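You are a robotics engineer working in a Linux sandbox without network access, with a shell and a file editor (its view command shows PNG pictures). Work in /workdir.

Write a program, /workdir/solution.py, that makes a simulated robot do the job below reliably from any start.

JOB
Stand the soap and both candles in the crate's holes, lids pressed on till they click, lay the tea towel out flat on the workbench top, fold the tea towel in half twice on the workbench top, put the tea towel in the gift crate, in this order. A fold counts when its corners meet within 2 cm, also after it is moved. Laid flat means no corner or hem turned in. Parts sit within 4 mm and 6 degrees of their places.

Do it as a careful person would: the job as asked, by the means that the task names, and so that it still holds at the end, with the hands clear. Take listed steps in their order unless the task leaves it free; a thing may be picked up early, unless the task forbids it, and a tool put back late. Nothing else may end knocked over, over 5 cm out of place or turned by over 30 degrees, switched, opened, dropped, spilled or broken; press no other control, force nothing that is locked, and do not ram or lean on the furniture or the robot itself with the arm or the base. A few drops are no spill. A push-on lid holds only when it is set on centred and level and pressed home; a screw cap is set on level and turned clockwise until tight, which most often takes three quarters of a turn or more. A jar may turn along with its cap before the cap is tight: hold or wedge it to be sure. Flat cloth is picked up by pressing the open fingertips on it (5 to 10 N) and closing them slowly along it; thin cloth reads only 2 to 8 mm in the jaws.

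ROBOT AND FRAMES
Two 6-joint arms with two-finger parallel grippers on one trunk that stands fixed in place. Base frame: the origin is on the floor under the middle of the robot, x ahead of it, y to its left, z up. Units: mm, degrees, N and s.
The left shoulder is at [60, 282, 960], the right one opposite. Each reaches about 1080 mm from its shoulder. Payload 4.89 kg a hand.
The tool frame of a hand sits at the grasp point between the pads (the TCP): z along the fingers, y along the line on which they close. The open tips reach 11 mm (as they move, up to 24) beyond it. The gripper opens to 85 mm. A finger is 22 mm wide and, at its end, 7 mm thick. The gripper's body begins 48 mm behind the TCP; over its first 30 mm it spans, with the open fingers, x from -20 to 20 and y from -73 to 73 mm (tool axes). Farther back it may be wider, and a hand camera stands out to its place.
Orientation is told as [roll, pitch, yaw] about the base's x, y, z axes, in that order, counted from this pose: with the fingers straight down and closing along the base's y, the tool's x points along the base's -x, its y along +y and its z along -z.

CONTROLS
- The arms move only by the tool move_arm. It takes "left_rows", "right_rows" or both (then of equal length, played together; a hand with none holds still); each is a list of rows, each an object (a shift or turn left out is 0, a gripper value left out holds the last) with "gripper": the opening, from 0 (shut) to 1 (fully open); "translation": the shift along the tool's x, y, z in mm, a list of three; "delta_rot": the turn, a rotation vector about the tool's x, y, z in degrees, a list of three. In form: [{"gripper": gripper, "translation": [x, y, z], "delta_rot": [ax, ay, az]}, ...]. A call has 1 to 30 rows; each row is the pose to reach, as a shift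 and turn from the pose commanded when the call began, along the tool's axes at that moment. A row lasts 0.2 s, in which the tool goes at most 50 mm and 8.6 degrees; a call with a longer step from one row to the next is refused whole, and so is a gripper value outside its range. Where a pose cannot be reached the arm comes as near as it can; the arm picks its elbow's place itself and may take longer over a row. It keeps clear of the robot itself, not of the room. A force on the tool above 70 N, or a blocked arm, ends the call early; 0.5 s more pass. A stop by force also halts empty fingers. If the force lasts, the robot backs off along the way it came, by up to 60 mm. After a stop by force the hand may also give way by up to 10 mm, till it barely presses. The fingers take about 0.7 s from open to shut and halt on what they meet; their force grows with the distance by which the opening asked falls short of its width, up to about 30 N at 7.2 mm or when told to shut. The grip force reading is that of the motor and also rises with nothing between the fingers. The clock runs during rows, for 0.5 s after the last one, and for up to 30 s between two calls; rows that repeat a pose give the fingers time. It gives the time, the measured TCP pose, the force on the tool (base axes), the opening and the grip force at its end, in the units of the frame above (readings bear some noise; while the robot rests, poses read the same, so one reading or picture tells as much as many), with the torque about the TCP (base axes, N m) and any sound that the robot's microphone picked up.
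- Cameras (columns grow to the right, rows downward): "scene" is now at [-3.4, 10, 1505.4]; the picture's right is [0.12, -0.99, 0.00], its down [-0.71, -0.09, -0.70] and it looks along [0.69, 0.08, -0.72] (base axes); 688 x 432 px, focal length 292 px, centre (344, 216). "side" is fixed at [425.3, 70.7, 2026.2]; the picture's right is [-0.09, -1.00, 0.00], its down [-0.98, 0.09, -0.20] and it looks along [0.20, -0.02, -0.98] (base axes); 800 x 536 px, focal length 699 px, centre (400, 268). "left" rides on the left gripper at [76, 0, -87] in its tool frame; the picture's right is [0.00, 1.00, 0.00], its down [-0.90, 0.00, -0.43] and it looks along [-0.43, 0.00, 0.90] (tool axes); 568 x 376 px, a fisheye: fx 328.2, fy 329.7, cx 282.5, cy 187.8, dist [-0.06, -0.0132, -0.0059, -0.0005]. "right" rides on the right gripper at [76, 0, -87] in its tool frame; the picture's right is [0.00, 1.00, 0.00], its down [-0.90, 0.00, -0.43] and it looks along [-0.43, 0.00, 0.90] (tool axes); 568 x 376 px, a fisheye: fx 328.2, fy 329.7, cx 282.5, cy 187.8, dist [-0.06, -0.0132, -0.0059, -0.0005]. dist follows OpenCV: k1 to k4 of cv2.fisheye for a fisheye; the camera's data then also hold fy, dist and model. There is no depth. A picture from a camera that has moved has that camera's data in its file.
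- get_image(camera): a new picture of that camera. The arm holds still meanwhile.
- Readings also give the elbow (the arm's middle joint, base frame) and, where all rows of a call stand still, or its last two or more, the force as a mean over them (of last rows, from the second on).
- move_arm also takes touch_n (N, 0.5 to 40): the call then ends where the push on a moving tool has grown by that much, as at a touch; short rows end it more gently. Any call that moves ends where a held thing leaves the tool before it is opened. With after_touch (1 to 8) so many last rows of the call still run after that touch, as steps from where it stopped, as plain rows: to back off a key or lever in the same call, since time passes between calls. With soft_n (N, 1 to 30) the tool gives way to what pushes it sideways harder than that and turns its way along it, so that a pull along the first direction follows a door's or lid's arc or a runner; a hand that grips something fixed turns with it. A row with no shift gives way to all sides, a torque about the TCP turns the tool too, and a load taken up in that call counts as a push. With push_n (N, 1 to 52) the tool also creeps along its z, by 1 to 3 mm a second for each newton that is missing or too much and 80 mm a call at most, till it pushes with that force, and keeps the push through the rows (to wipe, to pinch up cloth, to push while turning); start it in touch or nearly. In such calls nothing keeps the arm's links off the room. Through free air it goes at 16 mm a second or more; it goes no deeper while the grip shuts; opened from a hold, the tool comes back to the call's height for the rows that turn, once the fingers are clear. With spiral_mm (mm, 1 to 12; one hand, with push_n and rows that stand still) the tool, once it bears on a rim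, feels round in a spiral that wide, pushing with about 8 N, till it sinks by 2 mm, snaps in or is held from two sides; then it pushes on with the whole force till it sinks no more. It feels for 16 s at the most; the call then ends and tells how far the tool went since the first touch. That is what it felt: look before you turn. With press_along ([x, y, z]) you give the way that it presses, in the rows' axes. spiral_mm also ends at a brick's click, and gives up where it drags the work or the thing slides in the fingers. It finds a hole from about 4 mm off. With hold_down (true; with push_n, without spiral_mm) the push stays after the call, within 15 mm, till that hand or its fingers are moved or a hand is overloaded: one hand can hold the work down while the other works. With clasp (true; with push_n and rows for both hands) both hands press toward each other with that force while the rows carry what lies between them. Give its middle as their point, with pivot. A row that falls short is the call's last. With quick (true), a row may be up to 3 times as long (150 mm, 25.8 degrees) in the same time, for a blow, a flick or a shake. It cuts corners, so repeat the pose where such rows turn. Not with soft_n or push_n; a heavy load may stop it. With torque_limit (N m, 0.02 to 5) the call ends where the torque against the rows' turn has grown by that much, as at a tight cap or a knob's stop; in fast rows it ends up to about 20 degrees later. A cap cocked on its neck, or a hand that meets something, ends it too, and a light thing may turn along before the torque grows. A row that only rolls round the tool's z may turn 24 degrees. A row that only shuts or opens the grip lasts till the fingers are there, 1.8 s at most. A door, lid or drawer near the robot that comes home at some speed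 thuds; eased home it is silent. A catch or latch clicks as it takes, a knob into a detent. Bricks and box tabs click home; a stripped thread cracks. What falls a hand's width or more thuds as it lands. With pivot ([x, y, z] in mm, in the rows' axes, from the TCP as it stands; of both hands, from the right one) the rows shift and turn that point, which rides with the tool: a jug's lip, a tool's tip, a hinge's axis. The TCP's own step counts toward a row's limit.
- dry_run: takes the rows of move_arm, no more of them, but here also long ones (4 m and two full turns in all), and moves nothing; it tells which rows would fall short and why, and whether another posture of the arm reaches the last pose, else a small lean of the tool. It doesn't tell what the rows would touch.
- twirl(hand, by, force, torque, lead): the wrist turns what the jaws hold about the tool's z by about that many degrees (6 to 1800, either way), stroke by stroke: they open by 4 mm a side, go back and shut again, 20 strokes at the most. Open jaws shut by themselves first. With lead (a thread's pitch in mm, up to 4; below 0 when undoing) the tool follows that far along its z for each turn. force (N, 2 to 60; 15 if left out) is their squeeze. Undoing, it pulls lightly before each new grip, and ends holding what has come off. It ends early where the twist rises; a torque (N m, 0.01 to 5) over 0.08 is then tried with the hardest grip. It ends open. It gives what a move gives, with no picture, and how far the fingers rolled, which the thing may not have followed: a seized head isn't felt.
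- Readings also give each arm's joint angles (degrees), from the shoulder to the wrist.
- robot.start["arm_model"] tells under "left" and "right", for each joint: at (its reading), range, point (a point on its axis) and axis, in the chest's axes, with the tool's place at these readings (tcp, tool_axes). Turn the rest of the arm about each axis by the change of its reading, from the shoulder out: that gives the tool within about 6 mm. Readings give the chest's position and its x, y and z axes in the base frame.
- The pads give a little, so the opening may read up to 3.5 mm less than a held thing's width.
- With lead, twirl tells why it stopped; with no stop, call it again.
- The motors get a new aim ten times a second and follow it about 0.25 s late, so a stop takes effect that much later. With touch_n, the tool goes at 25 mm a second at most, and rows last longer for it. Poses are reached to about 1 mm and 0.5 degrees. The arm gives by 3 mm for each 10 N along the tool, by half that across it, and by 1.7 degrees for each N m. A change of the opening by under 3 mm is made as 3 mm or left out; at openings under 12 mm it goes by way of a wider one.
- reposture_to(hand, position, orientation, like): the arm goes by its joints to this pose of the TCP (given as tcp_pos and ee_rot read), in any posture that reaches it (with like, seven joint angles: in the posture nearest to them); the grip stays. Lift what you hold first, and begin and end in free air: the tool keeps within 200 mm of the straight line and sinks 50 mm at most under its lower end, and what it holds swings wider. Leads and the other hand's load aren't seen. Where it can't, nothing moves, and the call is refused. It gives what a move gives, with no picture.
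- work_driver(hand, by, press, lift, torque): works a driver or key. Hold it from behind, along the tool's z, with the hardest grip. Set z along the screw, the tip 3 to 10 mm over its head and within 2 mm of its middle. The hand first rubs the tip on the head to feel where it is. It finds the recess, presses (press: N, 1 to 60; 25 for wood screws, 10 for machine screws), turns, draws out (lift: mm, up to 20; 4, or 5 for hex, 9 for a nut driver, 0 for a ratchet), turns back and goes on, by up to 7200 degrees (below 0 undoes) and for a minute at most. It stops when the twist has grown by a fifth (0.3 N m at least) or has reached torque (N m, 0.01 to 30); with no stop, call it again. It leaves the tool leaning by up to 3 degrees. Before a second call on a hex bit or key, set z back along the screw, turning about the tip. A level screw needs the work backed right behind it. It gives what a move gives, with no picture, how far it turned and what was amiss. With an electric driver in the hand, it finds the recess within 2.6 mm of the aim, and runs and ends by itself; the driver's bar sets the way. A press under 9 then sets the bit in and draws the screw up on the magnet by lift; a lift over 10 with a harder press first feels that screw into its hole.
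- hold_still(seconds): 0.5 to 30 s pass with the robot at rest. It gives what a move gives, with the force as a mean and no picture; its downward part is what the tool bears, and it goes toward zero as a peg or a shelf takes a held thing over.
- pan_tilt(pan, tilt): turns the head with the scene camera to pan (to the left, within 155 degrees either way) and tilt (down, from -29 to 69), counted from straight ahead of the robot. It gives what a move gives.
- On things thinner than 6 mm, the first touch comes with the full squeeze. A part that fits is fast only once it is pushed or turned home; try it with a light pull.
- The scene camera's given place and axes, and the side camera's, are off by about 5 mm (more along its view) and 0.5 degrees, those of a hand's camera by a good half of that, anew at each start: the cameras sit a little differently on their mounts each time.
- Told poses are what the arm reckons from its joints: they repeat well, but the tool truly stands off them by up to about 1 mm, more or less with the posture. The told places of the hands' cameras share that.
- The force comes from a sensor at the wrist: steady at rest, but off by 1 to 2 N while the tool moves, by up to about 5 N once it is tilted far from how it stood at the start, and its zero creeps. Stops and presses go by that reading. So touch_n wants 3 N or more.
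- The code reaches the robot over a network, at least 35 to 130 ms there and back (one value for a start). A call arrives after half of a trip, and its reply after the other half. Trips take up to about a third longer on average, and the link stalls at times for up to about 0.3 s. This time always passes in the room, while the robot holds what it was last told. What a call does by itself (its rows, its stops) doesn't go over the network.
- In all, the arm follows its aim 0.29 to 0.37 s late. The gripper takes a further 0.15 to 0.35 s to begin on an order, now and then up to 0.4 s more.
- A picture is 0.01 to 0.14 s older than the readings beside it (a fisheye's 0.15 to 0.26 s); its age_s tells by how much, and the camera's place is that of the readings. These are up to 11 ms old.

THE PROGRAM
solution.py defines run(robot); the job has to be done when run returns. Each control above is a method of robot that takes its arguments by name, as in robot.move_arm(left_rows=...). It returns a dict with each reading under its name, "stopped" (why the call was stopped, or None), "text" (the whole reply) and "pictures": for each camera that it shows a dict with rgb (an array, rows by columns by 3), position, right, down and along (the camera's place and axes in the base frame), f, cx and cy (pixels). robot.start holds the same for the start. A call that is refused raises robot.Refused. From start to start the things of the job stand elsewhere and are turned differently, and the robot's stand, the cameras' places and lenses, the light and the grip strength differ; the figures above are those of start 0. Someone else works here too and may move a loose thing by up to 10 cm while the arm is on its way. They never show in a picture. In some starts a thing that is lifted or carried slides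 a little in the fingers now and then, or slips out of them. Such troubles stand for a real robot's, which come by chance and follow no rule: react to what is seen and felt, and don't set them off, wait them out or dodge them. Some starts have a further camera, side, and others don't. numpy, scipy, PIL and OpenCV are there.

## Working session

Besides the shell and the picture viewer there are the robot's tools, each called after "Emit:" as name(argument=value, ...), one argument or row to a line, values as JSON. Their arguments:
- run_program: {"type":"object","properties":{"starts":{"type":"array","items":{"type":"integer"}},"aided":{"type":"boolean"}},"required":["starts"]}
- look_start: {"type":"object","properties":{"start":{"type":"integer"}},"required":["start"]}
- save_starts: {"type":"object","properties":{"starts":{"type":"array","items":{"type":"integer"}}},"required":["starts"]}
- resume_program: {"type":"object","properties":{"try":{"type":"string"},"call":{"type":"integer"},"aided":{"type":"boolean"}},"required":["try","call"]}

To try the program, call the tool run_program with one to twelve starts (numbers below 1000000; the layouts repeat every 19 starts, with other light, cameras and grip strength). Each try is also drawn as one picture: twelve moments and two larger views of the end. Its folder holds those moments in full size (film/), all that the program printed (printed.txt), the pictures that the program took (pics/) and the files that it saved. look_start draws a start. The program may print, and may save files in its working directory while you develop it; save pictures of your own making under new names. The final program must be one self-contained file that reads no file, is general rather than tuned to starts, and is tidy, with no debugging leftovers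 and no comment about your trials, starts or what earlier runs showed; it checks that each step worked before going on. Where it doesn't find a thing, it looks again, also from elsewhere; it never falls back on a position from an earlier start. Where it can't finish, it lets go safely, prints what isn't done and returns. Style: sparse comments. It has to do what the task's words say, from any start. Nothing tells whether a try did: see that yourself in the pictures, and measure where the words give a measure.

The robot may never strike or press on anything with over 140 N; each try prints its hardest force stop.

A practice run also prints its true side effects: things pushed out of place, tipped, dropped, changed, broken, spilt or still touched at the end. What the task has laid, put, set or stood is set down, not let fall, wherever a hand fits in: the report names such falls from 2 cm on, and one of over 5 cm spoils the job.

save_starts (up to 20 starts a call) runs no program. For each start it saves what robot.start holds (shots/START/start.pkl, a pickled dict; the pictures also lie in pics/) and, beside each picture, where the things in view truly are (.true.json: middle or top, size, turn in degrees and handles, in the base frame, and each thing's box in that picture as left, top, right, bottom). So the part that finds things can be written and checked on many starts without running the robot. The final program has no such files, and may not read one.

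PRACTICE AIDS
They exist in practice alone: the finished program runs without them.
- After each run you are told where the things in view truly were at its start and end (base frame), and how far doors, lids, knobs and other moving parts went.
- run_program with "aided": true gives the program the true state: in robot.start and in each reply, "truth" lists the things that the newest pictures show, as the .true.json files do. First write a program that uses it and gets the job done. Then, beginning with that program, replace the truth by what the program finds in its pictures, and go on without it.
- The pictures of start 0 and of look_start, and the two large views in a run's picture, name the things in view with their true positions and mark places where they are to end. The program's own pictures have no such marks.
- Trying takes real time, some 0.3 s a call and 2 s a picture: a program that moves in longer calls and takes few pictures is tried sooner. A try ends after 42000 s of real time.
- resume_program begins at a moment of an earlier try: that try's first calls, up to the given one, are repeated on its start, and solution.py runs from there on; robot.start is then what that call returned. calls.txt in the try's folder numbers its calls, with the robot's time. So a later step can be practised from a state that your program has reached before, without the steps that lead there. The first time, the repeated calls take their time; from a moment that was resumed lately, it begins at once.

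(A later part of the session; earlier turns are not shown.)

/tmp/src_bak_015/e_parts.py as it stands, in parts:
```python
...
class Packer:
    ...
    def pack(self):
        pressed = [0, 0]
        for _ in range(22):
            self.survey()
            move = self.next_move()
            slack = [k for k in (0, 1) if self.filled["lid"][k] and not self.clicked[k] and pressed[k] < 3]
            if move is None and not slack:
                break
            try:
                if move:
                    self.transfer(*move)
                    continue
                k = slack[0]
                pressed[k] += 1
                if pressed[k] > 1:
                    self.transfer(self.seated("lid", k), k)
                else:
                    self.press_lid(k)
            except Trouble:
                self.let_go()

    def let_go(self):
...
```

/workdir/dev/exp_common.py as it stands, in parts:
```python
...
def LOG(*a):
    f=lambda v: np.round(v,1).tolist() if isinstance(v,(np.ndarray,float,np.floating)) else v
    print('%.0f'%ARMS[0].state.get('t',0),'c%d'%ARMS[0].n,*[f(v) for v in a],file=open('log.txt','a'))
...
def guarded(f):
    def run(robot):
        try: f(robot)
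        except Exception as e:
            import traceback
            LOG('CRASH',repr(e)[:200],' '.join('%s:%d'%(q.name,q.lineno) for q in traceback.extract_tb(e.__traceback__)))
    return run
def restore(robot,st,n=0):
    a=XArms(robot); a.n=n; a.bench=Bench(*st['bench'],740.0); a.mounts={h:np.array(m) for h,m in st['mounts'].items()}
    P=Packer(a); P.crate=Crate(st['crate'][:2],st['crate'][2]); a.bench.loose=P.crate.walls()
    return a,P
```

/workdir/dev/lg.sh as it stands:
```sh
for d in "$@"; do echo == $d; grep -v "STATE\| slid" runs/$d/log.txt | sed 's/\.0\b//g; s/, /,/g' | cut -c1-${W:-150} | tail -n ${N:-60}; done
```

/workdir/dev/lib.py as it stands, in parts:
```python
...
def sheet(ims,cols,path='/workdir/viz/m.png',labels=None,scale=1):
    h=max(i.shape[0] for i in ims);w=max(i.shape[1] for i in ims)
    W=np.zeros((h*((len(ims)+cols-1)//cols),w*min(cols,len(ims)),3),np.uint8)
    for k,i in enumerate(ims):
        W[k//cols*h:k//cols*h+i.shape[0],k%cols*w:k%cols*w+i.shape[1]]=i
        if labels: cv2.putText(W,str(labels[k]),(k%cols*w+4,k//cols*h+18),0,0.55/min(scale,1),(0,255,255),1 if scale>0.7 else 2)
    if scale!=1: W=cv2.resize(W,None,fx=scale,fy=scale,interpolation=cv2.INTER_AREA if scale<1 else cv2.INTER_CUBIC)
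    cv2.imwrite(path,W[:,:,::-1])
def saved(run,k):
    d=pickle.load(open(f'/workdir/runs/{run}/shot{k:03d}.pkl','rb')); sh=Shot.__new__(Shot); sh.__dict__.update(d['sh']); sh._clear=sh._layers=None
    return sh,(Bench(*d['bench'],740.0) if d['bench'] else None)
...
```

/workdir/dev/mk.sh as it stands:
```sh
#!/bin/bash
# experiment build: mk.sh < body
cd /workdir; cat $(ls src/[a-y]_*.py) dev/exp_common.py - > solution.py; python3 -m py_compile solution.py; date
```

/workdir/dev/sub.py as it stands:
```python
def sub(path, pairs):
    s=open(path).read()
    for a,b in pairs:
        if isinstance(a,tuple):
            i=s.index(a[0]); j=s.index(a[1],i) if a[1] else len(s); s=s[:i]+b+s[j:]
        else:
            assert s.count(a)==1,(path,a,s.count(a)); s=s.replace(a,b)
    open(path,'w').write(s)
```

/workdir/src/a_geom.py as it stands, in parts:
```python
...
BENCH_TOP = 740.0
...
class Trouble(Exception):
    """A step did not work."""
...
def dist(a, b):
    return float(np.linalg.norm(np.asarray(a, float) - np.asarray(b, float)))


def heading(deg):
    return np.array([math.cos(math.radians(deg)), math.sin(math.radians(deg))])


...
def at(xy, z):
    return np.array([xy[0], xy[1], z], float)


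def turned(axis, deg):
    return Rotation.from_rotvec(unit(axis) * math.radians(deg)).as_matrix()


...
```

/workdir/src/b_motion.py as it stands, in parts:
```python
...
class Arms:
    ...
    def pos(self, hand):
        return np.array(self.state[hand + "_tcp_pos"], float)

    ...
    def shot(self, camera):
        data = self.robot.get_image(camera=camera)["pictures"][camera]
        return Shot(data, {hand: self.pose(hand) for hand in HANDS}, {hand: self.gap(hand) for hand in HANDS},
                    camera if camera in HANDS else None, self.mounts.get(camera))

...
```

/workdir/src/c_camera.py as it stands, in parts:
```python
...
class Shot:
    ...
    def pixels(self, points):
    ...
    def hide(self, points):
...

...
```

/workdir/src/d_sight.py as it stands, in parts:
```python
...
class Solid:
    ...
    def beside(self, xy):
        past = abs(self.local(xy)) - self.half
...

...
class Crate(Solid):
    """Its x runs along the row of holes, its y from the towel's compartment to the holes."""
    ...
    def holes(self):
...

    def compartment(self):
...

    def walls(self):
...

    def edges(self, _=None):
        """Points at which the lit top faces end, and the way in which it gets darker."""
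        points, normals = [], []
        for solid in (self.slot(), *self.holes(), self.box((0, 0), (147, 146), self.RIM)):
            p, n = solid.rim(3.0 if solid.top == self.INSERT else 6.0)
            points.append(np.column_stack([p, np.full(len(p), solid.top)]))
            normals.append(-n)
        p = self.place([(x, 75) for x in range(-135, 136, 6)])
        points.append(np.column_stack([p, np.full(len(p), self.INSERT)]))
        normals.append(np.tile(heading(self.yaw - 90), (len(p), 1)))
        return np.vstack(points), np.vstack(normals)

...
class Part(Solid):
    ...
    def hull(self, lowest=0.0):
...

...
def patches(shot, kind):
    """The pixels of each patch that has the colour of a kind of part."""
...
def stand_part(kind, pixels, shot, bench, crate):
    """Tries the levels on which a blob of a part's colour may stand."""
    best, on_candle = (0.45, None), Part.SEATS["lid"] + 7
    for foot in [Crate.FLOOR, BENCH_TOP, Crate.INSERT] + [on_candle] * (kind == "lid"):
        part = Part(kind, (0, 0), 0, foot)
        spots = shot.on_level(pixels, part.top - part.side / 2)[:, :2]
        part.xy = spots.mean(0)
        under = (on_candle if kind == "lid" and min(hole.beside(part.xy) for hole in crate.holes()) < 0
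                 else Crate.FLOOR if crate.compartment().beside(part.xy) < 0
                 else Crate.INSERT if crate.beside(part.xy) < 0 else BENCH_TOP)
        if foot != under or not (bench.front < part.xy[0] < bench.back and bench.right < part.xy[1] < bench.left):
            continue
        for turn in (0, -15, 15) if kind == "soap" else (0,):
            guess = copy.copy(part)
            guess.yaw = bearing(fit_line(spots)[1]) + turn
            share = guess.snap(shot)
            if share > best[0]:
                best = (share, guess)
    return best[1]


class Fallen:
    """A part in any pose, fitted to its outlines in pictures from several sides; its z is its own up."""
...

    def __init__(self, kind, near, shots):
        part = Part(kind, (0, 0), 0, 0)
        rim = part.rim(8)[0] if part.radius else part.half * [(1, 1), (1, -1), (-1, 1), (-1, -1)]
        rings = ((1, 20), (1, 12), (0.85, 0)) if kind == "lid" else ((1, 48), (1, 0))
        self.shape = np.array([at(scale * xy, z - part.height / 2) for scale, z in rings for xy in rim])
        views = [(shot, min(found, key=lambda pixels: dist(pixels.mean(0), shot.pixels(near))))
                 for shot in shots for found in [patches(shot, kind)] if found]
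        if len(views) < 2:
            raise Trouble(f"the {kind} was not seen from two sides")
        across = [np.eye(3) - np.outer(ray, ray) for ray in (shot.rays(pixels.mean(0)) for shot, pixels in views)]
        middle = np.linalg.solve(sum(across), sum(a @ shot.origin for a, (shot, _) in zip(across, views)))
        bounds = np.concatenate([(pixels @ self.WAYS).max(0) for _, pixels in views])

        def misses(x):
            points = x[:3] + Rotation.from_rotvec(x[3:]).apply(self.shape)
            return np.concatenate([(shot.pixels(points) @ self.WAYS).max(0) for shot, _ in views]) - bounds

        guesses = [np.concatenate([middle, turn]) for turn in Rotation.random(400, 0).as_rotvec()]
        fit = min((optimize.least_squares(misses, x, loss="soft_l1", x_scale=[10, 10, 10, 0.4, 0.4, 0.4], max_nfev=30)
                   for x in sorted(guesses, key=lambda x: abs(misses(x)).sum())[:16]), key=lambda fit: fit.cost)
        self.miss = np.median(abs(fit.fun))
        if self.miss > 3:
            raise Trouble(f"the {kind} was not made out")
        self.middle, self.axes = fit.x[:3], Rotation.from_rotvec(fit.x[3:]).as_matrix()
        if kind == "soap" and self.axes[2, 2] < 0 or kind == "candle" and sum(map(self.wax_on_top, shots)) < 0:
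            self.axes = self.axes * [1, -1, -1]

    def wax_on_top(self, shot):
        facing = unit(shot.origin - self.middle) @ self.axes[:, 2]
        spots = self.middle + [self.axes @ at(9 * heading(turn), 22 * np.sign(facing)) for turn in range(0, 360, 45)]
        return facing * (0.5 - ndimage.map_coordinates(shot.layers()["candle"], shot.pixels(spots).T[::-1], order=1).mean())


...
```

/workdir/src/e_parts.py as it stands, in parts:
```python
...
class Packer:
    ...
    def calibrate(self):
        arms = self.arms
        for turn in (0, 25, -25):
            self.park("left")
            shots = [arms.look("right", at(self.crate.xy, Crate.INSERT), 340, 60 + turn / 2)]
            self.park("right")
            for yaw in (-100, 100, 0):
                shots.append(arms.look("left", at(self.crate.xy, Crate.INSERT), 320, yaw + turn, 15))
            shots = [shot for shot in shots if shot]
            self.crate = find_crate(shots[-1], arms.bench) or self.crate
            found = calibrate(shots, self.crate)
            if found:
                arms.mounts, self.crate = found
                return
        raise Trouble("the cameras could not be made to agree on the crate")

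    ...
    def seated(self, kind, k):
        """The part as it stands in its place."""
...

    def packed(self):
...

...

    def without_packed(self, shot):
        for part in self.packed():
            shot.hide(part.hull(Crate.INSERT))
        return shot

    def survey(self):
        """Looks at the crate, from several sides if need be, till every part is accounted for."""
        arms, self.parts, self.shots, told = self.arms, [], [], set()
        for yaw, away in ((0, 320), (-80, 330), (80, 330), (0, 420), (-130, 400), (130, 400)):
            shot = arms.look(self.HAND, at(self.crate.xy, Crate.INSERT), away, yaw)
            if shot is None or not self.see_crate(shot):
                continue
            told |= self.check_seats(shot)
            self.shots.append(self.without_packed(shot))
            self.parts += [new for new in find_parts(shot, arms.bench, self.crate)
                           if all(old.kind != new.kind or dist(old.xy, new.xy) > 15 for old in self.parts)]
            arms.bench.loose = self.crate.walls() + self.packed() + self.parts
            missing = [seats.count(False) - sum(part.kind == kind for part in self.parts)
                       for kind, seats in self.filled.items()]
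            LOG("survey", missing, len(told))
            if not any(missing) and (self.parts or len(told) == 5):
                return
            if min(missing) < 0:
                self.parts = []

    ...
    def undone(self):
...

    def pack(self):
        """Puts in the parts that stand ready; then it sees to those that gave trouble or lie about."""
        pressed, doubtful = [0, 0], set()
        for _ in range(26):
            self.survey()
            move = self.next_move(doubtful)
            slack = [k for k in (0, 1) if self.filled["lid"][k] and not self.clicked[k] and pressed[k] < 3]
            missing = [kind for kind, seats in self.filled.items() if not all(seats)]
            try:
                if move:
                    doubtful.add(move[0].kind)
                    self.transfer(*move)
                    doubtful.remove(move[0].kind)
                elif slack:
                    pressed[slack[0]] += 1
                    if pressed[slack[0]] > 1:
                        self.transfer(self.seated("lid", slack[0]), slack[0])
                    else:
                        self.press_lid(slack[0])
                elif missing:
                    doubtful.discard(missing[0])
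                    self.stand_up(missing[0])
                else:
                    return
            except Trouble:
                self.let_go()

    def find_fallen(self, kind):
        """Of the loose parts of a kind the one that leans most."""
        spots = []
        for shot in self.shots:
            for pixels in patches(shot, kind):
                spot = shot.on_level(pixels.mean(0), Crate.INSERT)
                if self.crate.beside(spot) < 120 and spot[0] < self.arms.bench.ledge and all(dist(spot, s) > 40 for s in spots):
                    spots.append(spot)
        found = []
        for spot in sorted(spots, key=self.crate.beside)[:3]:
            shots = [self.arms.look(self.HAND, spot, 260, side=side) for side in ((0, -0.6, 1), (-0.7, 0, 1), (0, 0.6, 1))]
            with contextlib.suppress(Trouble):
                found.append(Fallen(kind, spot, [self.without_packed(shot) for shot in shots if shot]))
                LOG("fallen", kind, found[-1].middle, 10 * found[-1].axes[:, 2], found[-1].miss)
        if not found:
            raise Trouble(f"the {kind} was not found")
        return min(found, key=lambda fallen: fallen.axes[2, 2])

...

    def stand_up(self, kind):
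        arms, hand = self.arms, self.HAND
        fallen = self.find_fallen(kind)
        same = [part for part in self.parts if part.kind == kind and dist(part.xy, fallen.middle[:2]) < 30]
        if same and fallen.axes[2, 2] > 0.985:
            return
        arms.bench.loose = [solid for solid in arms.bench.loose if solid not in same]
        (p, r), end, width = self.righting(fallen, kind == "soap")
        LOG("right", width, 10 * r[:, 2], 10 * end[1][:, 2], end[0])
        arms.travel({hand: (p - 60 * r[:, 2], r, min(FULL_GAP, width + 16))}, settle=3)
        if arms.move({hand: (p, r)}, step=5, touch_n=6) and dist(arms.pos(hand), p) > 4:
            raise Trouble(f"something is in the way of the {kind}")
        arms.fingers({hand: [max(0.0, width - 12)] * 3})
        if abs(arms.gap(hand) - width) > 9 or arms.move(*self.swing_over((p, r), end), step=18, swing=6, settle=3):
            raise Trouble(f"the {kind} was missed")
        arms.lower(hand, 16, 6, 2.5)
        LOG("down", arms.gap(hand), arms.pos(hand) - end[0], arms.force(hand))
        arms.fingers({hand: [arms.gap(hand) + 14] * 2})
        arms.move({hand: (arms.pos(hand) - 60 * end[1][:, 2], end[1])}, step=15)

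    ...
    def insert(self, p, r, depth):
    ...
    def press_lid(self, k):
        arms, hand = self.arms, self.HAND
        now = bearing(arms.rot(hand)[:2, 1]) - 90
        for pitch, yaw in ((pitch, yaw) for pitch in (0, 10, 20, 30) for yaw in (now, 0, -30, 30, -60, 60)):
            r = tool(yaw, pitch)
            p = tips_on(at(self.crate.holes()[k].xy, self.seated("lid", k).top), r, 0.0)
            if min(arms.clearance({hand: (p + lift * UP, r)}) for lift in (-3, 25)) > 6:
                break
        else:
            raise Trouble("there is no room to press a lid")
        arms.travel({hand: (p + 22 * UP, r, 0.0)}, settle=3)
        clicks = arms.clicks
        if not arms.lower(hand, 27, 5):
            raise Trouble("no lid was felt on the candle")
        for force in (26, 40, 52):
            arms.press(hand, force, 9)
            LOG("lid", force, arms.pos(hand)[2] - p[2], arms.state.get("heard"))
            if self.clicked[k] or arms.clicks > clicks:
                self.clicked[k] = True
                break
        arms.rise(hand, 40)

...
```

View /workdir/viz/m.png

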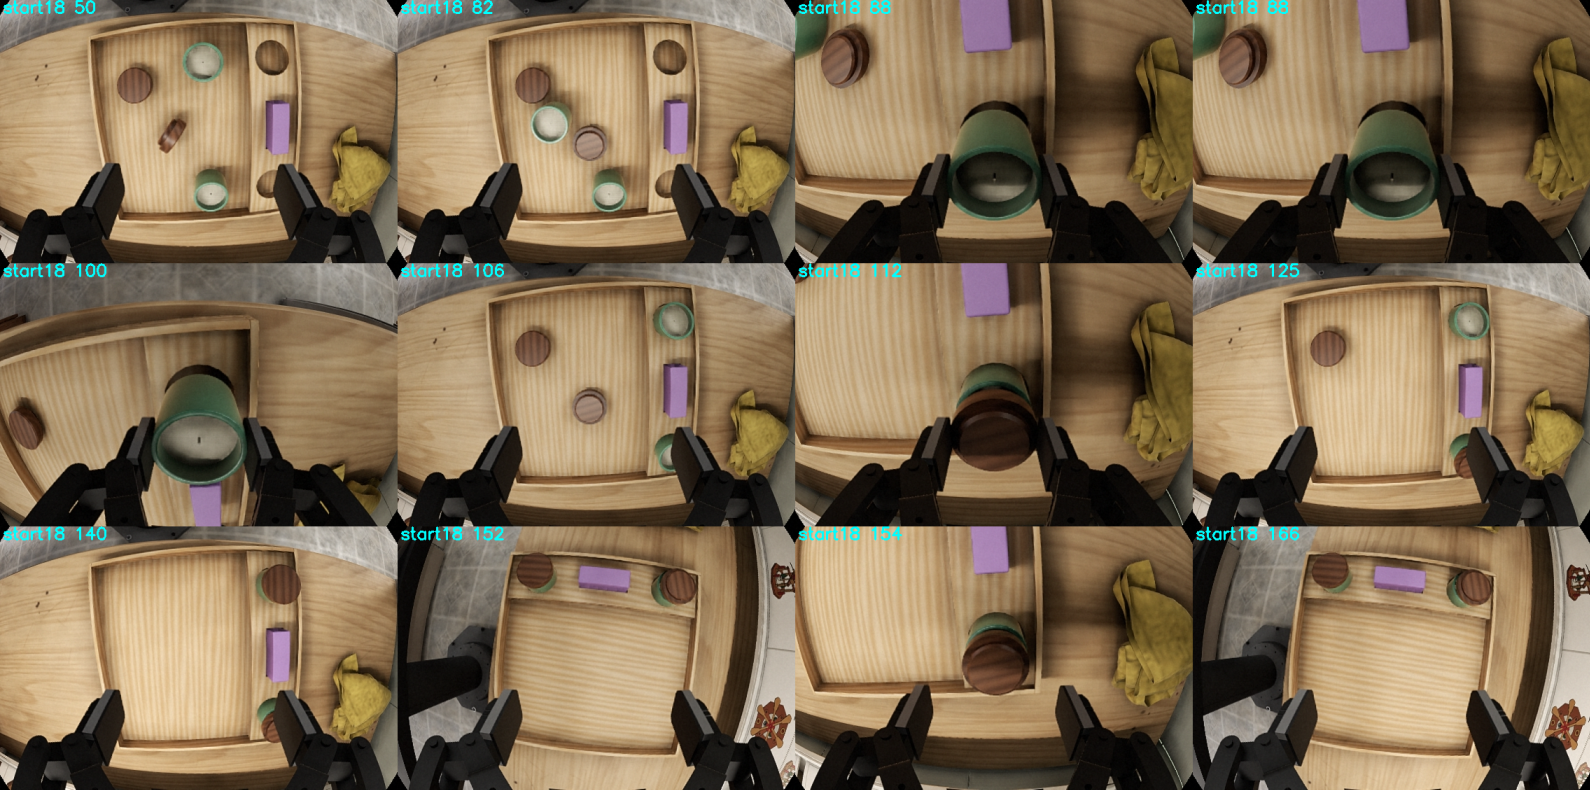

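```bash
cd /workdir/dev; python3 - <<'E'
from sub import sub
sub('../src/d_sight.py',[
("    def edges(self, _=None):",'''    def level(self, xy, kind):
        """The height of what a loose part would lie on there."""
        if kind == "lid" and min(hole.beside(xy) for hole in self.holes()) < 0:
            return self.FLOOR + 48
        return self.FLOOR if self.compartment().beside(xy) < 0 else self.INSERT if self.beside(xy) < 0 else BENCH_TOP

    def edges(self, _=None):'''),
(("    best, on_candle = (0.45","        part = Part(kind, (0, 0), 0, foot)"),'''    best = (0.45, None)
    for foot in (Crate.FLOOR, BENCH_TOP, Crate.INSERT, Crate.FLOOR + 48):
'''),
(("        under = (on_candle","            continue"),'''        if foot != crate.level(part.xy, kind) or not (bench.front < part.xy[0] < bench.back and bench.right < part.xy[1] < bench.left):
'''),
("def __init__(self, kind, near, shots):","def __init__(self, kind, near, shots, crate):"),
("((1, 20), (1, 12), (0.85, 0))","((0.94, 20), (1, 18), (1, 7), (0.82, 0))"),
(('        if kind == "soap" and self.axes','    def wax_on_top'),'''        up = self.axes[:, 2]
        if kind == "lid":
            cap = self.middle + 3.5 * up
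            over = abs(up[2]) > 0.9 and up[2] * (cap[2] - crate.level(cap, kind) - 10) < 0
            self.middle = self.middle + 7 * over * up
        else:
            over = (up[2] if kind == "soap" else sum(map(self.wax_on_top, shots))) < 0
        if over:
            self.axes = self.axes * [1, -1, -1]

''')])
sub('../src/e_parts.py',[
(("    def without_packed(","    def survey("),'''    def without_packed(self, shot, *kinds):
        for part in self.packed():
            if part.kind in kinds:
                shot.hide(part.hull(Crate.INSERT))
        return shot

'''),
("self.shots.append(self.without_packed(shot))","self.shots.append(self.without_packed(shot, *self.filled))"),
(("                    pressed[slack[0]] += 1","                elif missing:"),'''                    k = slack[0]
                    pressed[k] += 1
                    if pressed[k] % 2:
                        self.press_lid(k)
                    else:
                        self.filled["lid"][k] = False
                        self.arms.bench.loose = self.crate.walls() + self.packed()
                        self.stand_up("lid", [at(self.crate.holes()[k].xy, self.seated("lid", k).top)])
'''),
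("and pressed[k] < 3]","and pressed[k] < 5]"),
("self.stand_up(missing[0])","self.stand_up(missing[0], self.spots_of(missing[0]))"),
(("    def find_fallen(","        spots = []"),'''    def spots_of(self, kind):
        """Where the last pictures show the colour of a kind of part, in and about the crate."""
'''),
(("        found = []\n        for spot in sorted(","            shots = ["),'''        return sorted(spots, key=self.crate.beside)[:3]

    def find_fallen(self, kind, spots):
        """Of the parts at these spots the one that leans most."""
        found = []
        for spot in spots:
'''),
("[self.without_packed(shot) for shot in shots if shot]))","[self.without_packed(shot, kind) for shot in shots if shot], self.crate))"),
("    def stand_up(self, kind):","    def stand_up(self, kind, spots):"),
("fallen = self.find_fallen(kind)","fallen = self.find_fallen(kind, spots)"),
("        if same and fallen.axes[2, 2] > 0.985:","        if same and fallen.axes[2, 2] > 0.98:"),
("""            raise Trouble("no lid was felt on the candle")
""","""            raise Trouble("no lid was felt on the candle")
        LOG("lid top", arms.pos(hand)[2] - p[2])
""")])
E
cd ..; cat > /tmp/body.py <<'E'
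ST={'bench': (417.0, -528.5), 'crate': [584.7, 221.2, 4.0], 'mounts': {'left': [-0.41, 2.77, 1.08, 0.04, -0.06, -0.01], 'right': [0,0,0,0,0,0]}}
def main(robot):
    a,P=restore(robot,ST,141)
    P.filled={k:[True]*len(v) for k,v in P.filled.items()}; P.clicked=[True,False]
    P.pack(); LOG(P.undone())
run=guarded(main)
E
bash dev/mk.sh < /tmp/body.py
```

```text
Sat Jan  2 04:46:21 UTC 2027
```

Emit:
resume_program(
  try="044_start18",
  call=141,
  aided=true,
)

```text
start 18: the program ran to its end; ended at 533 s after 106 calls; force stops 0; side effects: none; picture: runs/045_start18/film.png
truly, at the start (base frame, mm): green potted candle middle [490.0, 226.0, 770.0], turned 4.0 degrees; green potted candle middle [674.0, 240.0, 770.0], turned 4.0 degrees; purple soap bar middle [584.0, 206.0, 770.0], turned 12.0 degrees; wooden candle lid middle [519.0, 131.0, 756.0], turned 4.0 degrees; wooden candle lid middle [659.0, 141.0, 756.0], turned 4.0 degrees; tea towel middle [714.0, -426.0, 764.0], its own corners [[699.0, -454.0, 741.0], [810.0, -360.0, 741.0], [671.0, -374.0, 777.0], [566.0, -495.0, 741.0]], 19% lying open; workbench top top [647.0, 60.0, 740.0], turned -90.0 degrees; gift crate top [586.0, 186.0, 746.0], turned 4.0 degrees; candle pyramid leaflet middle [851.0, 280.0, 991.0], turned -90.0 degrees; ribbon rack leaflet middle [851.0, -160.0, 991.0], turned -90.0 degrees; gift crate middle [583.0, 221.0, 756.0], turned 4.0 degrees
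truly, at the end (base frame, mm): green potted candle middle [483.0, 324.0, 770.0], turned -24.0 degrees; green potted candle middle [677.0, 337.0, 770.0], turned 19.0 degrees; purple soap bar middle [579.0, 331.0, 770.0], turned 4.0 degrees; wooden candle lid middle [483.0, 324.0, 797.0], turned 4.0 degrees; wooden candle lid middle [679.0, 336.0, 804.0], turned -79.0 degrees; tea towel middle [714.0, -426.0, 764.0], its own corners [[699.0, -454.0, 741.0], [810.0, -360.0, 741.0], [671.0, -374.0, 777.0], [566.0, -495.0, 741.0]], 19% lying open; workbench top top [647.0, 60.0, 740.0], turned -90.0 degrees; gift crate top [589.0, 185.0, 746.0], turned 4.0 degrees; gift crate middle [586.0, 220.0, 756.0], turned 4.0 degrees; candle pyramid leaflet middle [851.0, 280.0, 991.0], turned -90.0 degrees; yellow baby t-shirt middle [678.0, 550.0, 763.0], its own corners (two of the hem, then the upper outer ends) [[734.0, 502.0, 775.0], [582.0, 500.0, 742.0], [664.0, 646.0, 741.0], [753.0, 519.0, 767.0]], the middle of its top edge [744.0, 505.0, 742.0], 25% lying open; ribbon rack leaflet middle [851.0, -160.0, 991.0], turned -90.0 degrees
```

```bash
cd /workdir; N=300 W=200 bash dev/lg.sh $(ls runs | tail -1) | grep -v survey
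```

```text
== 045_start18
306 c147 lid top 7
308 c148 lid 26 6.7 None
311 c149 lid 40 6.6 None
313 c150 lid 52 6.5 None
314 c151 SHORT [[-2,1,-23]] joint angles: [-10.7,-31.7,0,124.6,92.7,90,-10.6] right_elbow: [-158,-372.1,1321.9] left joints allow a turn about the tool's z of: [90,-260] chest position: [0,0.1,960] ch
331 c161 fallen lid [678.3,337.6,801.4] [-0.4,0.3,10] 0.8
331 c161 right 51 [0.2,-0.4,-10] [-0.2,-0.1,-10] [586.4,185.7,766.4]
348 c166 down 50.8 [0.2,0.3,1.1] [-1.6,0.1,0.6]
365 c176 aim lid 48 [1.2,0.6] -0.4
367 c177 touch 6.9
369 c178 press 6.8
386 c179 spiral 4.3
392 c183 lid top 6.9
395 c184 lid 26 6.6 None
397 c185 lid 40 6.6 None
400 c186 lid 52 6.4 None
401 c187 SHORT [[-2,1,-24]] e: 0 right_joint angles: [-10.7,-31.7,0,124.6,92.7,90,-10.6] right_elbow: [-158.1,-372.1,1322] left joints allow a turn about the tool's z of: [170,-170] chest position: [0
412 c193 lid top 6.9
414 c194 lid 26 6.6 None
416 c195 lid 40 6.6 None
419 c196 lid 52 6.5 None
420 c197 SHORT [[-0,0,-24]]  right_joint angles: [-10.7,-31.7,0,124.6,92.7,90,-10.6] right_elbow: [-157.9,-371.9,1322] left joints allow a turn about the tool's z of: [90,-260] chest position: [0.1,0.
436 c207 fallen lid [678.2,336.2,801.4] [0.1,0.5,10] 0.5
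436 c207 right 51 [-0.3,-0.3,-10] [-0.2,0.2,-10] [587.3,184.4,766.4]
452 c212 down 51.2 [-0.1,-0.6,0.9] [-0.7,-0.5,0.6]
469 c222 aim lid 51 [1.2,0.7] -0.3
472 c223 touch 7.3
474 c224 press 7.3
490 c225 spiral 4.5
498 c229 lid top 7
500 c230 lid 26 6.7 None
502 c231 lid 40 6.6 None
505 c232 lid 52 6.4 None
506 c233 SHORT [[-1,0,-24]]  0 right_joint angles: [-10.7,-31.7,0,124.6,92.7,90,-10.7] right_elbow: [-157.8,-372,1321] left joints allow a turn about the tool's z of: [170,-180] chest position: [-0,-0
517 c239 lid top 6.9
519 c240 lid 26 6.6 None
522 c241 lid 40 6.5 None
524 c242 lid 52 6.4 None
526 c243 SHORT [[-0,0,-24]] : 0 right_joint angles: [-10.7,-31.7,0,124.6,92.7,90,-10.7] right_elbow: [-158,-372,1321] left joints allow a turn about the tool's z of: [90,-260] chest position: [-0.1,-0
533 c247 ['a lid has not clicked']
```

```bash
cd /workdir/dev; cat > /tmp/l.py <<'E'
import sys; sys.path.insert(0,'/workdir/dev')
from lib import *
sets=[('044_start18',(31,33,35),[659,141,756],1),('044_start18',(37,39,41),[519,131,756],1),('045_start18',(157,159,161),[678,338,804],-1),('045_start18',(203,205,207),[679,336,804],-1)]
W=Fallen.WAYS; ims=[]
for run,ks,c,up in sets:
    shots=[saved(run,k)[0] for k in ks]; c=np.array(c,float)
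    for sh in shots:
        u=sh.pixels(c).astype(int); im=cv2.resize(np.pad(sh.rgb,((60,60),(60,60),(0,0)))[u[1]:u[1]+120,u[0]:u[0]+120],None,fx=2,fy=2,interpolation=cv2.INTER_CUBIC); ims.append(im)
    views=[(sh,min(patches(sh,'lid'),key=lambda p:dist(p.mean(0),sh.pixels(c)))) for sh in shots]
    bounds=np.concatenate([(p@W).max(0) for _,p in views])
    for rings in (((0.94,20),(1,18),(1,7),(0.82,0)),((1,20),(1,7),(0.84,0)),((1,20),(1,9),(0.84,0))):
      out=[]
      for sign in (1,-1):
        shape=np.array([at(25.5*s*heading(a),sign*(z-10)) for s,z in rings for a in range(0,360,10)])
        f=lambda x:np.concatenate([(sh.pixels(x[:3]+shape)@W).max(0) for sh,_ in views])-bounds
        r=optimize.least_squares(f,c,loss='soft_l1'); out.append(((r.x-c).round(1).tolist(),round(r.cost,1)))
      print(run,up,out)
sheet(ims,6)
E
python3 /tmp/l.py
```

```text
044_start18 1 [([-0.1, 0.0, 0.1], np.float64(20.6)), ([-0.1, -0.0, 4.8], np.float64(18.9))]
044_start18 1 [([-0.0, -0.0, -1.5], np.float64(12.8)), ([-0.0, -0.0, 4.9], np.float64(13.5))]
044_start18 1 [([-0.1, -0.0, -1.8], np.float64(18.4)), ([-0.0, -0.0, 5.2], np.float64(19.1))]
044_start18 1 [([-0.1, -0.3, 0.7], np.float64(12.9)), ([-0.1, -0.3, 5.4], np.float64(12.7))]
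044_start18 1 [([-0.1, -0.3, -0.9], np.float64(13.2)), ([-0.0, -0.3, 5.6], np.float64(16.9))]
044_start18 1 [([-0.1, -0.3, -1.3], np.float64(12.5)), ([-0.1, -0.2, 6.0], np.float64(19.8))]
045_start18 -1 [([0.3, -0.4, -2.8], np.float64(99.5)), ([0.3, -0.3, 1.9], np.float64(104.7))]
045_start18 -1 [([0.5, -0.5, -4.1], np.float64(108.0)), ([0.6, -0.5, 2.4], np.float64(120.1))]
045_start18 -1 [([0.3, -0.5, -4.4], np.float64(100.9)), ([0.5, -0.4, 2.8], np.float64(123.6))]
045_start18 -1 [([-0.7, 0.4, -2.7], np.float64(37.4)), ([-0.7, 0.4, 2.2], np.float64(41.2))]
045_start18 -1 [([-0.6, 0.5, -3.9], np.float64(43.7)), ([-0.5, 0.5, 2.9], np.float64(52.3))]
045_start18 -1 [([-0.7, 0.4, -4.5], np.float64(37.9)), ([-0.6, 0.4, 3.5], np.float64(55.4))]
```

View /workdir/viz/m.png

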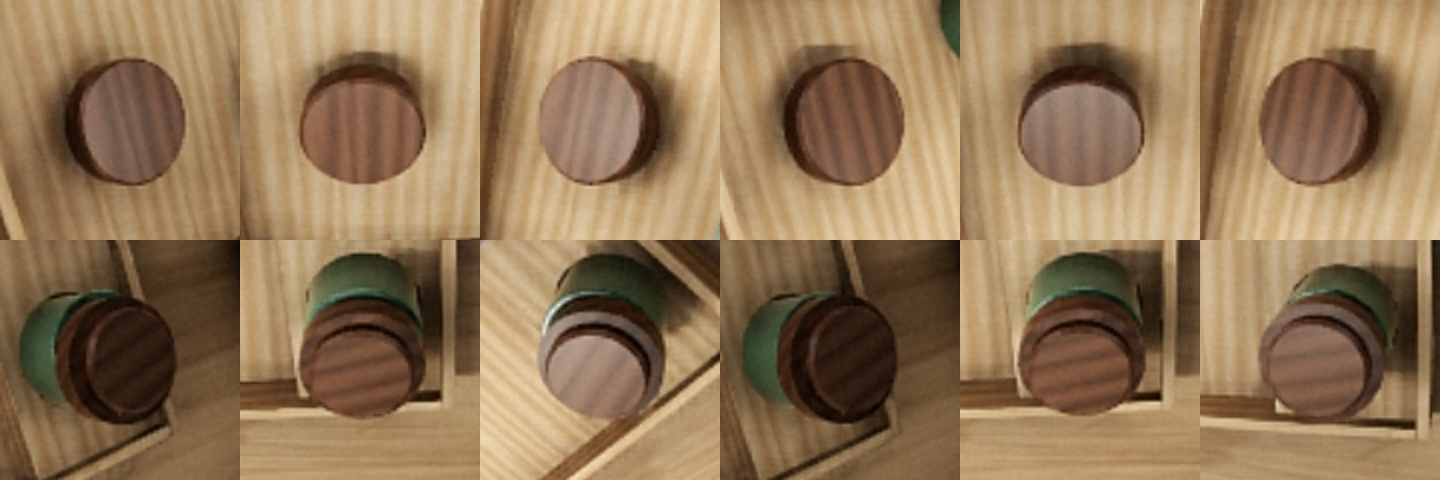

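```bash
cd /workdir/dev; python3 - <<'E'
from sub import sub
sub('../src/d_sight.py',[("self.middle + 3.5 * up","self.middle + 2.4 * up"),("crate.level(cap, kind) - 10)","crate.level(cap, kind) - 11.1)"),("self.middle + 7 * over * up","self.middle + 4.8 * over * up")])
E
cd ..; cat > /tmp/body.py <<'E'
ST={'bench': (417.0, -528.5), 'crate': [584.7, 221.2, 4.0], 'mounts': {'left': [-0.41, 2.77, 1.08, 0.04, -0.06, -0.01], 'right': [0,0,0,0,0,0]}}
def main(robot):
    a,P=restore(robot,ST,141)
    P.filled={k:[True]*len(v) for k,v in P.filled.items()}; P.clicked=[True,False]
    P.press_lid=lambda k,real=P.press_lid,n=[0]: (real(k) if n[0] else 0, n.__setitem__(0,1))
    P.pack(); LOG(P.undone())
run=guarded(main)
E
bash dev/mk.sh < /tmp/body.py
```

```text
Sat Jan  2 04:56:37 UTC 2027
```

Emit:
resume_program(
  try="044_start18",
  call=141,
  aided=true,
)

```text
start 18: the program ran to its end; ended at 447 s after 67 calls; force stops 0; side effects: none; picture: runs/046_start18/film.png
truly, at the start (base frame, mm): green potted candle middle [490.0, 226.0, 770.0], turned 4.0 degrees; green potted candle middle [674.0, 240.0, 770.0], turned 4.0 degrees; purple soap bar middle [584.0, 206.0, 770.0], turned 12.0 degrees; wooden candle lid middle [519.0, 131.0, 756.0], turned 4.0 degrees; wooden candle lid middle [659.0, 141.0, 756.0], turned 4.0 degrees; tea towel middle [714.0, -426.0, 764.0], its own corners [[699.0, -454.0, 741.0], [810.0, -360.0, 741.0], [671.0, -374.0, 777.0], [566.0, -495.0, 741.0]], 19% lying open; workbench top top [647.0, 60.0, 740.0], turned -90.0 degrees; gift crate top [586.0, 186.0, 746.0], turned 4.0 degrees; candle pyramid leaflet middle [851.0, 280.0, 991.0], turned -90.0 degrees; ribbon rack leaflet middle [851.0,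 -160.0, 991.0], turned -90.0 degrees; gift crate middle [583.0, 221.0, 756.0], turned 4.0 degrees
truly, at the end (base frame, mm): green potted candle middle [480.0, 324.0, 770.0], turned -24.0 degrees; green potted candle middle [674.0, 338.0, 770.0], turned 16.0 degrees; purple soap bar middle [575.0, 332.0, 770.0], turned 4.0 degrees; wooden candle lid middle [480.0, 324.0, 797.0], turned 4.0 degrees; wooden candle lid middle [674.0, 338.0, 797.0], turned -156.0 degrees; tea towel middle [714.0, -426.0, 764.0], its own corners [[699.0, -454.0, 741.0], [810.0, -360.0, 741.0], [671.0, -374.0, 777.0], [566.0, -495.0, 741.0]], 19% lying open; workbench top top [647.0, 60.0, 740.0], turned -90.0 degrees; gift crate top [586.0, 186.0, 746.0], turned 4.0 degrees; gift crate middle [584.0, 221.0, 756.0], turned 4.0 degrees; candle pyramid leaflet middle [851.0, 280.0, 991.0], turned -90.0 degrees; yellow baby t-shirt middle [678.0, 550.0, 763.0], its own corners (two of the hem, then the upper outer ends) [[734.0, 502.0, 775.0], [582.0, 500.0, 742.0], [664.0, 646.0, 741.0], [753.0, 519.0, 767.0]], the middle of its top edge [744.0, 505.0, 742.0], 25% lying open; ribbon rack leaflet middle [851.0, -160.0, 991.0], turned -90.0 degrees
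```

```bash
cd /workdir; N=300 W=130 bash dev/lg.sh $(ls runs | tail -1) | grep -v "survey\|SHORT"; cat > /tmp/body.py <<'E'
ST={'bench': (417.0, -528.5), 'crate': [584.7, 221.2, 4.0], 'mounts': {'left': [-0.41, 2.77, 1.08, 0.04, -0.06, -0.01], 'right': [0,0,0,0,0,0]}}
def main(robot):
    a,P=restore(robot,ST,27)
    real=P.find_fallen
    P.survey()
    def fake(kind,spots):
        f=real(kind,spots[:1]); Q=turned(f.axes.T@[1,0,0],90); f.shape=f.shape@Q; f.axes=f.axes@Q
        return f
    P.find_fallen=fake
    P.stand_up('candle',P.spots_of('candle'))
    P.find_fallen=real
    LOG('PACK'); P.pack(); LOG(P.undone())
run=guarded(main)
E
bash dev/mk.sh < /tmp/body.py
```

```text
== 046_start18
318 c155 fallen lid [677.5,337.8,806.4] [0.4,-0.3,-10] 0.8
318 c155 right 51 [-2.9,7.1,-6.4] [7.5,-0.7,-6.6] [571.9,186.6,783.4]
339 c160 down 50.4 [0.6,-0.2,-0] [0.9,-0.1,-0.1]
385 c181 fallen lid [582.5,176.9,770.9] [8.1,-5.9,-0.2] 0.7
385 c181 right 50.9 [-5.2,3.8,-7.7] [6.3,-4.6,-6.3] [577,191.9,765]
405 c186 down 50.8 [-0.1,0.5,2.7] [1.8,-1,-0.8]
426 c196 aim lid 49 [1.4,0.7] -0.3
428 c197 touch 1.5
430 c198 press 1.3
437 c202 lid top 1.5
440 c203 lid 26 -0.2 snap
447 c208 []
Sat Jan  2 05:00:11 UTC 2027
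```

Emit:
resume_program(
  try="032_start18",
  call=27,
  aided=true,
)

```text
start 18: the program ran to its end; ended at 330 s after 122 calls; force stops 0; side effects: none; picture: runs/047_start18/film.png
truly, at the start (base frame, mm): green potted candle middle [490.0, 226.0, 770.0], turned 4.0 degrees; green potted candle middle [674.0, 240.0, 770.0], turned 4.0 degrees; purple soap bar middle [584.0, 206.0, 770.0], turned 12.0 degrees; wooden candle lid middle [519.0, 131.0, 756.0], turned 4.0 degrees; wooden candle lid middle [659.0, 141.0, 756.0], turned 4.0 degrees; tea towel middle [714.0, -426.0, 764.0], its own corners [[699.0, -454.0, 741.0], [810.0, -360.0, 741.0], [671.0, -374.0, 777.0], [566.0, -495.0, 741.0]], 19% lying open; workbench top top [647.0, 60.0, 740.0], turned -90.0 degrees; gift crate top [586.0, 186.0, 746.0], turned 4.0 degrees; candle pyramid leaflet middle [851.0, 280.0, 991.0], turned -90.0 degrees; ribbon rack leaflet middle [851.0, -160.0, 991.0], turned -90.0 degrees; gift crate middle [583.0, 221.0, 756.0], turned 4.0 degrees
truly, at the end (base frame, mm): green potted candle middle [481.0, 323.0, 770.0], turned 29.0 degrees; green potted candle middle [674.0, 334.0, 770.0], turned 16.0 degrees; purple soap bar middle [577.0, 329.0, 770.0], turned 4.0 degrees; wooden candle lid middle [481.0, 323.0, 797.0], turned 4.0 degrees; wooden candle lid middle [674.0, 334.0, 797.0], turned 6.0 degrees; tea towel middle [714.0, -426.0, 764.0], its own corners [[699.0, -454.0, 741.0], [810.0, -360.0, 741.0], [671.0, -374.0, 777.0], [566.0, -495.0, 741.0]], 19% lying open; workbench top top [647.0, 60.0, 740.0], turned -90.0 degrees; gift crate top [586.0, 183.0, 746.0], turned 3.0 degrees; gift crate middle [584.0,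 218.0, 756.0], turned 3.0 degrees; candle pyramid leaflet middle [851.0, 280.0, 991.0], turned -90.0 degrees; yellow baby t-shirt middle [678.0, 550.0, 763.0], its own corners (two of the hem, then the upper outer ends) [[734.0, 502.0, 775.0], [582.0, 500.0, 742.0], [664.0, 646.0, 741.0], [753.0, 519.0, 767.0]], the middle of its top edge [744.0, 505.0, 742.0], 25% lying open; ribbon rack leaflet middle [851.0, -160.0, 991.0], turned -90.0 degrees
```

```bash
cd /workdir; N=300 W=130 bash dev/lg.sh $(ls runs | tail -1) | grep -v "SHORT"
```

```text
== 047_start18
54 c29 survey [0,0,0] 3
62 c35 fallen candle [490.4,226.3,771.3] [-0.1,-0.1,10] 0.4
62 c35 right 50.1 [0.1,7.7,-6.4] [-0.1,-6.5,-7.6] [512.4,227.3,778.8]
81 c40 down 49.6 [-0.2,-0.6,-0.6] [0,-1.4,-0.3]
84 c42 PACK
88 c44 survey [0,1,0] 3
92 c46 survey [0,1,0] 5
98 c48 survey [0,1,0] 5
102 c50 survey [0,1,0] 5
106 c52 survey [0,1,0] 5
116 c55 survey [0,1,0] 5
129 c61 aim candle 37 [1.5,0.5] -0.4
132 c62 touch 15.3
134 c63 press -0.5
139 c67 survey [0,1,0] 3
143 c69 survey [0,1,0] 5
149 c71 survey [0,1,0] 5
152 c73 survey [0,1,0] 5
157 c75 survey [0,1,0] 5
166 c78 survey [0,1,0] 5
181 c84 aim lid 47 [1,1.2] -0.1
183 c85 touch 5.1
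185 c86 press 5
202 c87 spiral 1.2
209 c91 lid top 1.4
211 c92 lid 26 -0.3 snap
215 c95 survey [0,1,0] 4
219 c97 survey [0,1,0] 5
224 c99 survey [0,1,0] 5
228 c101 survey [0,1,0] 5
233 c103 survey [0,1,0] 5
242 c106 survey [0,1,0] 5
253 c112 fallen candle [523.3,217,771.6] [0,10,0] 0.6
253 c112 right 50 [-0,-6.4,-7.7] [0,7.6,-6.5] [657.4,137.7,776.8]
270 c117 down 49.6 [0.6,0.5,0.7] [-1.6,0.4,0.7]
278 c121 survey [0,0,0] 4
290 c127 aim candle 63 [-0.1,0] 0.1
294 c128 touch 0.6
299 c132 survey [0,0,0] 4
311 c138 aim lid 74 [0.2,0.1] -0
314 c139 touch 1.3
320 c143 lid top 1.2
323 c144 lid 26 -0.1 snap
326 c147 survey [0,0,0] 4
330 c149 survey [0,0,0] 5
330 c149 []
```

```bash
cd /workdir; for s in 7 8 9 10 11 12 13 14 15 16 17 18; do echo "== s$s"; grep -B2 -A8 -m1 " line \(0\|-\?1[78][0-9]\|-\?[0-9]\) " runs/032_start$s/log.txt | grep "TW\|frame" | sed 's/\.0\b//g; s/, /,/g' | cut -d' ' -f2- | grep -v "TW pinch"| cut -c1-120; done
```

```text
== s7
c254 TW survey [[341,92,1],[340,568,1],[16,562,1],[16,92,1]] 1 5
c254 frame [12.1,91.5] [327.8,479.4,329.2,473.9] skew 0.9 stray 3.8 blunt 4.2
c269 TW hung [[341,222,28],[345,224,21],[24,206,18],[26,192,24]] 0.1 256
c271 TW down [[344,256,2],[345,258,1],[18,258,1],[18,254,4]] 0.5 25
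c277 TW survey [[344,256,2],[345,258,1],[18,258,1],[18,254,4]] 0.5 6
== s8
c230 TW survey [[18,102,4],[14,570,1],[340,578,1],[344,102,1]] 1 4
c230 frame [13.1,96.1] [328.3,479.8,328.5,475.6] skew 3.8 stray 3 blunt 4.4
c245 TW hung [[26,198,23],[32,208,19],[350,220,21],[336,216,27]] 0.1 255
c248 TW down [[20,256,5],[24,258,2],[348,260,1],[346,256,2]] 0.5 25
c254 TW survey [[20,256,5],[24,260,2],[348,260,1],[346,256,2]] 0.5 14
== s9
c772 TW survey [[338,101,2],[336,573,8],[16,574,1],[16,106,8]] 1 8
c772 frame [11,102.1] [330.2,480.2,329.9,475.3] skew 5.5 stray 4 blunt 5.3
c786 TW hung [[340,185,25],[328,234,18],[18,219,16],[32,188,24]] 0.1 250
c789 TW down [[348,259,7],[326,272,1],[16,260,2],[24,256,6]] 0.5 25
c795 TW survey [[348,259,7],[326,272,1],[16,260,2],[24,255,6]] 0.5 12
== s10
c340 TW survey [[334,598,2],[337,122,4],[12,120,1],[10,588,1]] 1 5
c340 frame [11.3,117.4] [327.7,479.9,327.7,474.7] skew 7.1 stray 2.6 blunt 3.8
c355 TW hung [[342,184,22],[338,158,27],[17,166,26],[26,164,21]] 0.1 256
c358 TW down [[347,234,1],[339,216,5],[14,216,3],[21,226,1]] 0.5 26
c364 TW survey [[347,234,1],[339,216,5],[14,216,3],[21,226,1]] 0.5 17
== s11
c379 TW survey [[4,118,6],[15,590,7],[338,590,1],[331,114,4]] 1 7
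c379 frame [4.1,120.2] [326.5,480.7,324.7,473.2] skew 8.1 stray 2.3 blunt 4.5
c394 TW hung [[14,214,23],[29,228,22],[345,228,23],[340,212,22]] 0.1 258
c396 TW down [[11,256,7],[18,262,1],[344,264,4],[339,256,3]] 0.5 26
c402 TW survey [[11,256,6],[18,262,1],[344,264,4],[339,254,3]] 0.5 15
== s12
c1640 TW survey [[14,115,3],[10,581,10],[334,594,1],[338,119,1]] 1 10
c1640 frame [15.3,111.2] [326.5,478.6,327,471.4] skew 5.1 stray 3.4 blunt 3.8
c1655 TW hung [[14,170,25],[22,186,22],[342,191,21],[322,174,26]] 0.1 253
c1658 TW down [[12,215,1],[18,217,1],[344,221,2],[330,216,1]] 0.5 23
c1664 TW survey [[12,215,1],[18,217,1],[344,221,2],[330,216,1]] 0.5 15
== s13
c1269 TW survey [[14,111,1],[12,578,1],[334,585,1],[331,115,17]] 1 17
c1269 frame [12.5,107.3] [328.3,480.6,327.7,473.5] skew 3.1 stray 3 blunt 4.9
c1284 TW hung [[21,210,24],[27,212,21],[339,212,20],[322,179,32]] 0.1 256
c1286 TW down [[15,256,3],[17,259,1],[341,259,6],[332,260,21]] 0.5 25
c1292 TW survey [[15,256,3],[17,259,1],[341,259,6],[331,260,21]] 0.5 21
== s14
c186 TW survey [[17,103,6],[12,571,2],[339,573,1],[341,98,1]] 1 6
c186 frame [13,98.4] [327.8,479.1,330,477.6] skew 4.7 stray 3.8 blunt 5.5
c201 TW hung [[21,205,26],[22,218,20],[343,216,21],[340,198,24]] 0.1 256
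c203 TW down [[19,257,6],[15,263,1],[342,257,1],[343,256,3]] 0.5 26
c209 TW survey [[19,257,6],[15,263,1],[342,257,1],[343,256,3]] 0.5 11
== s15
c649 TW survey [[12,588,2],[14,118,1],[336,118,2],[328,588,13]] 1 13
c649 frame [14.3,112.5] [327.5,480,325.7,478.4] skew 2.2 stray 3 blunt 4.5
c664 TW hung [[20,174,19],[20,170,25],[340,168,25],[320,202,27]] 0.1 254
c667 TW down [[16,218,1],[14,218,3],[340,216,3],[336,220,1]] 0.5 24
c673 TW survey [[16,218,1],[14,218,2],[340,216,3],[336,220,1]] 0.5 9
== s16
c288 TW survey [[15,563,1],[12,88,1],[339,90,1],[339,565,3]] 1 5
c288 frame [9.4,86.5] [330.1,480.9,328,480.3] skew 1.7 stray 3.3 blunt 4.4
c303 TW hung [[24,177,24],[18,162,32],[340,157,30],[337,193,21]] 0.1 257
c306 TW down [[18,218,3],[18,215,7],[342,221,1],[337,248,1]] 0.5 27
c312 TW survey [[17,219,3],[18,215,7],[342,221,1],[337,248,1]] 0.5 21
== s17
c517 TW survey [[344,105,1],[334,571,19],[18,573,1],[22,107,1]] 1 19
c517 frame [19.3,100.4] [326.3,477.6,329.3,477.1] skew 0.3 stray 4.8 blunt 7.4
c532 TW hung [[342,198,28],[324,245,27],[28,209,20],[30,207,31]] 0.1 256
c535 TW down [[340,256,1],[320,272,1],[30,324,1],[22,263,1]] 0.5 25
c541 TW survey [[340,256,1],[320,272,1],[30,323,1],[22,263,1]] 0.5 18
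== s18
c321 TW survey [[12,88,2],[15,556,1],[339,562,1],[337,90,10]] 1 10
c321 frame [10.2,82.8] [325.6,479.7,325.9,478.4] skew 10.8 stray 4.2 blunt 4
c336 TW hung [[16,188,25],[36,210,22],[345,224,21],[331,192,23]] 0.1 256
c339 TW down [[14,258,4],[22,272,1],[345,262,5],[340,260,13]] 0.5 23
c345 TW survey [[14,258,4],[22,272,1],[345,262,5],[340,260,12]] 0.5 23
```

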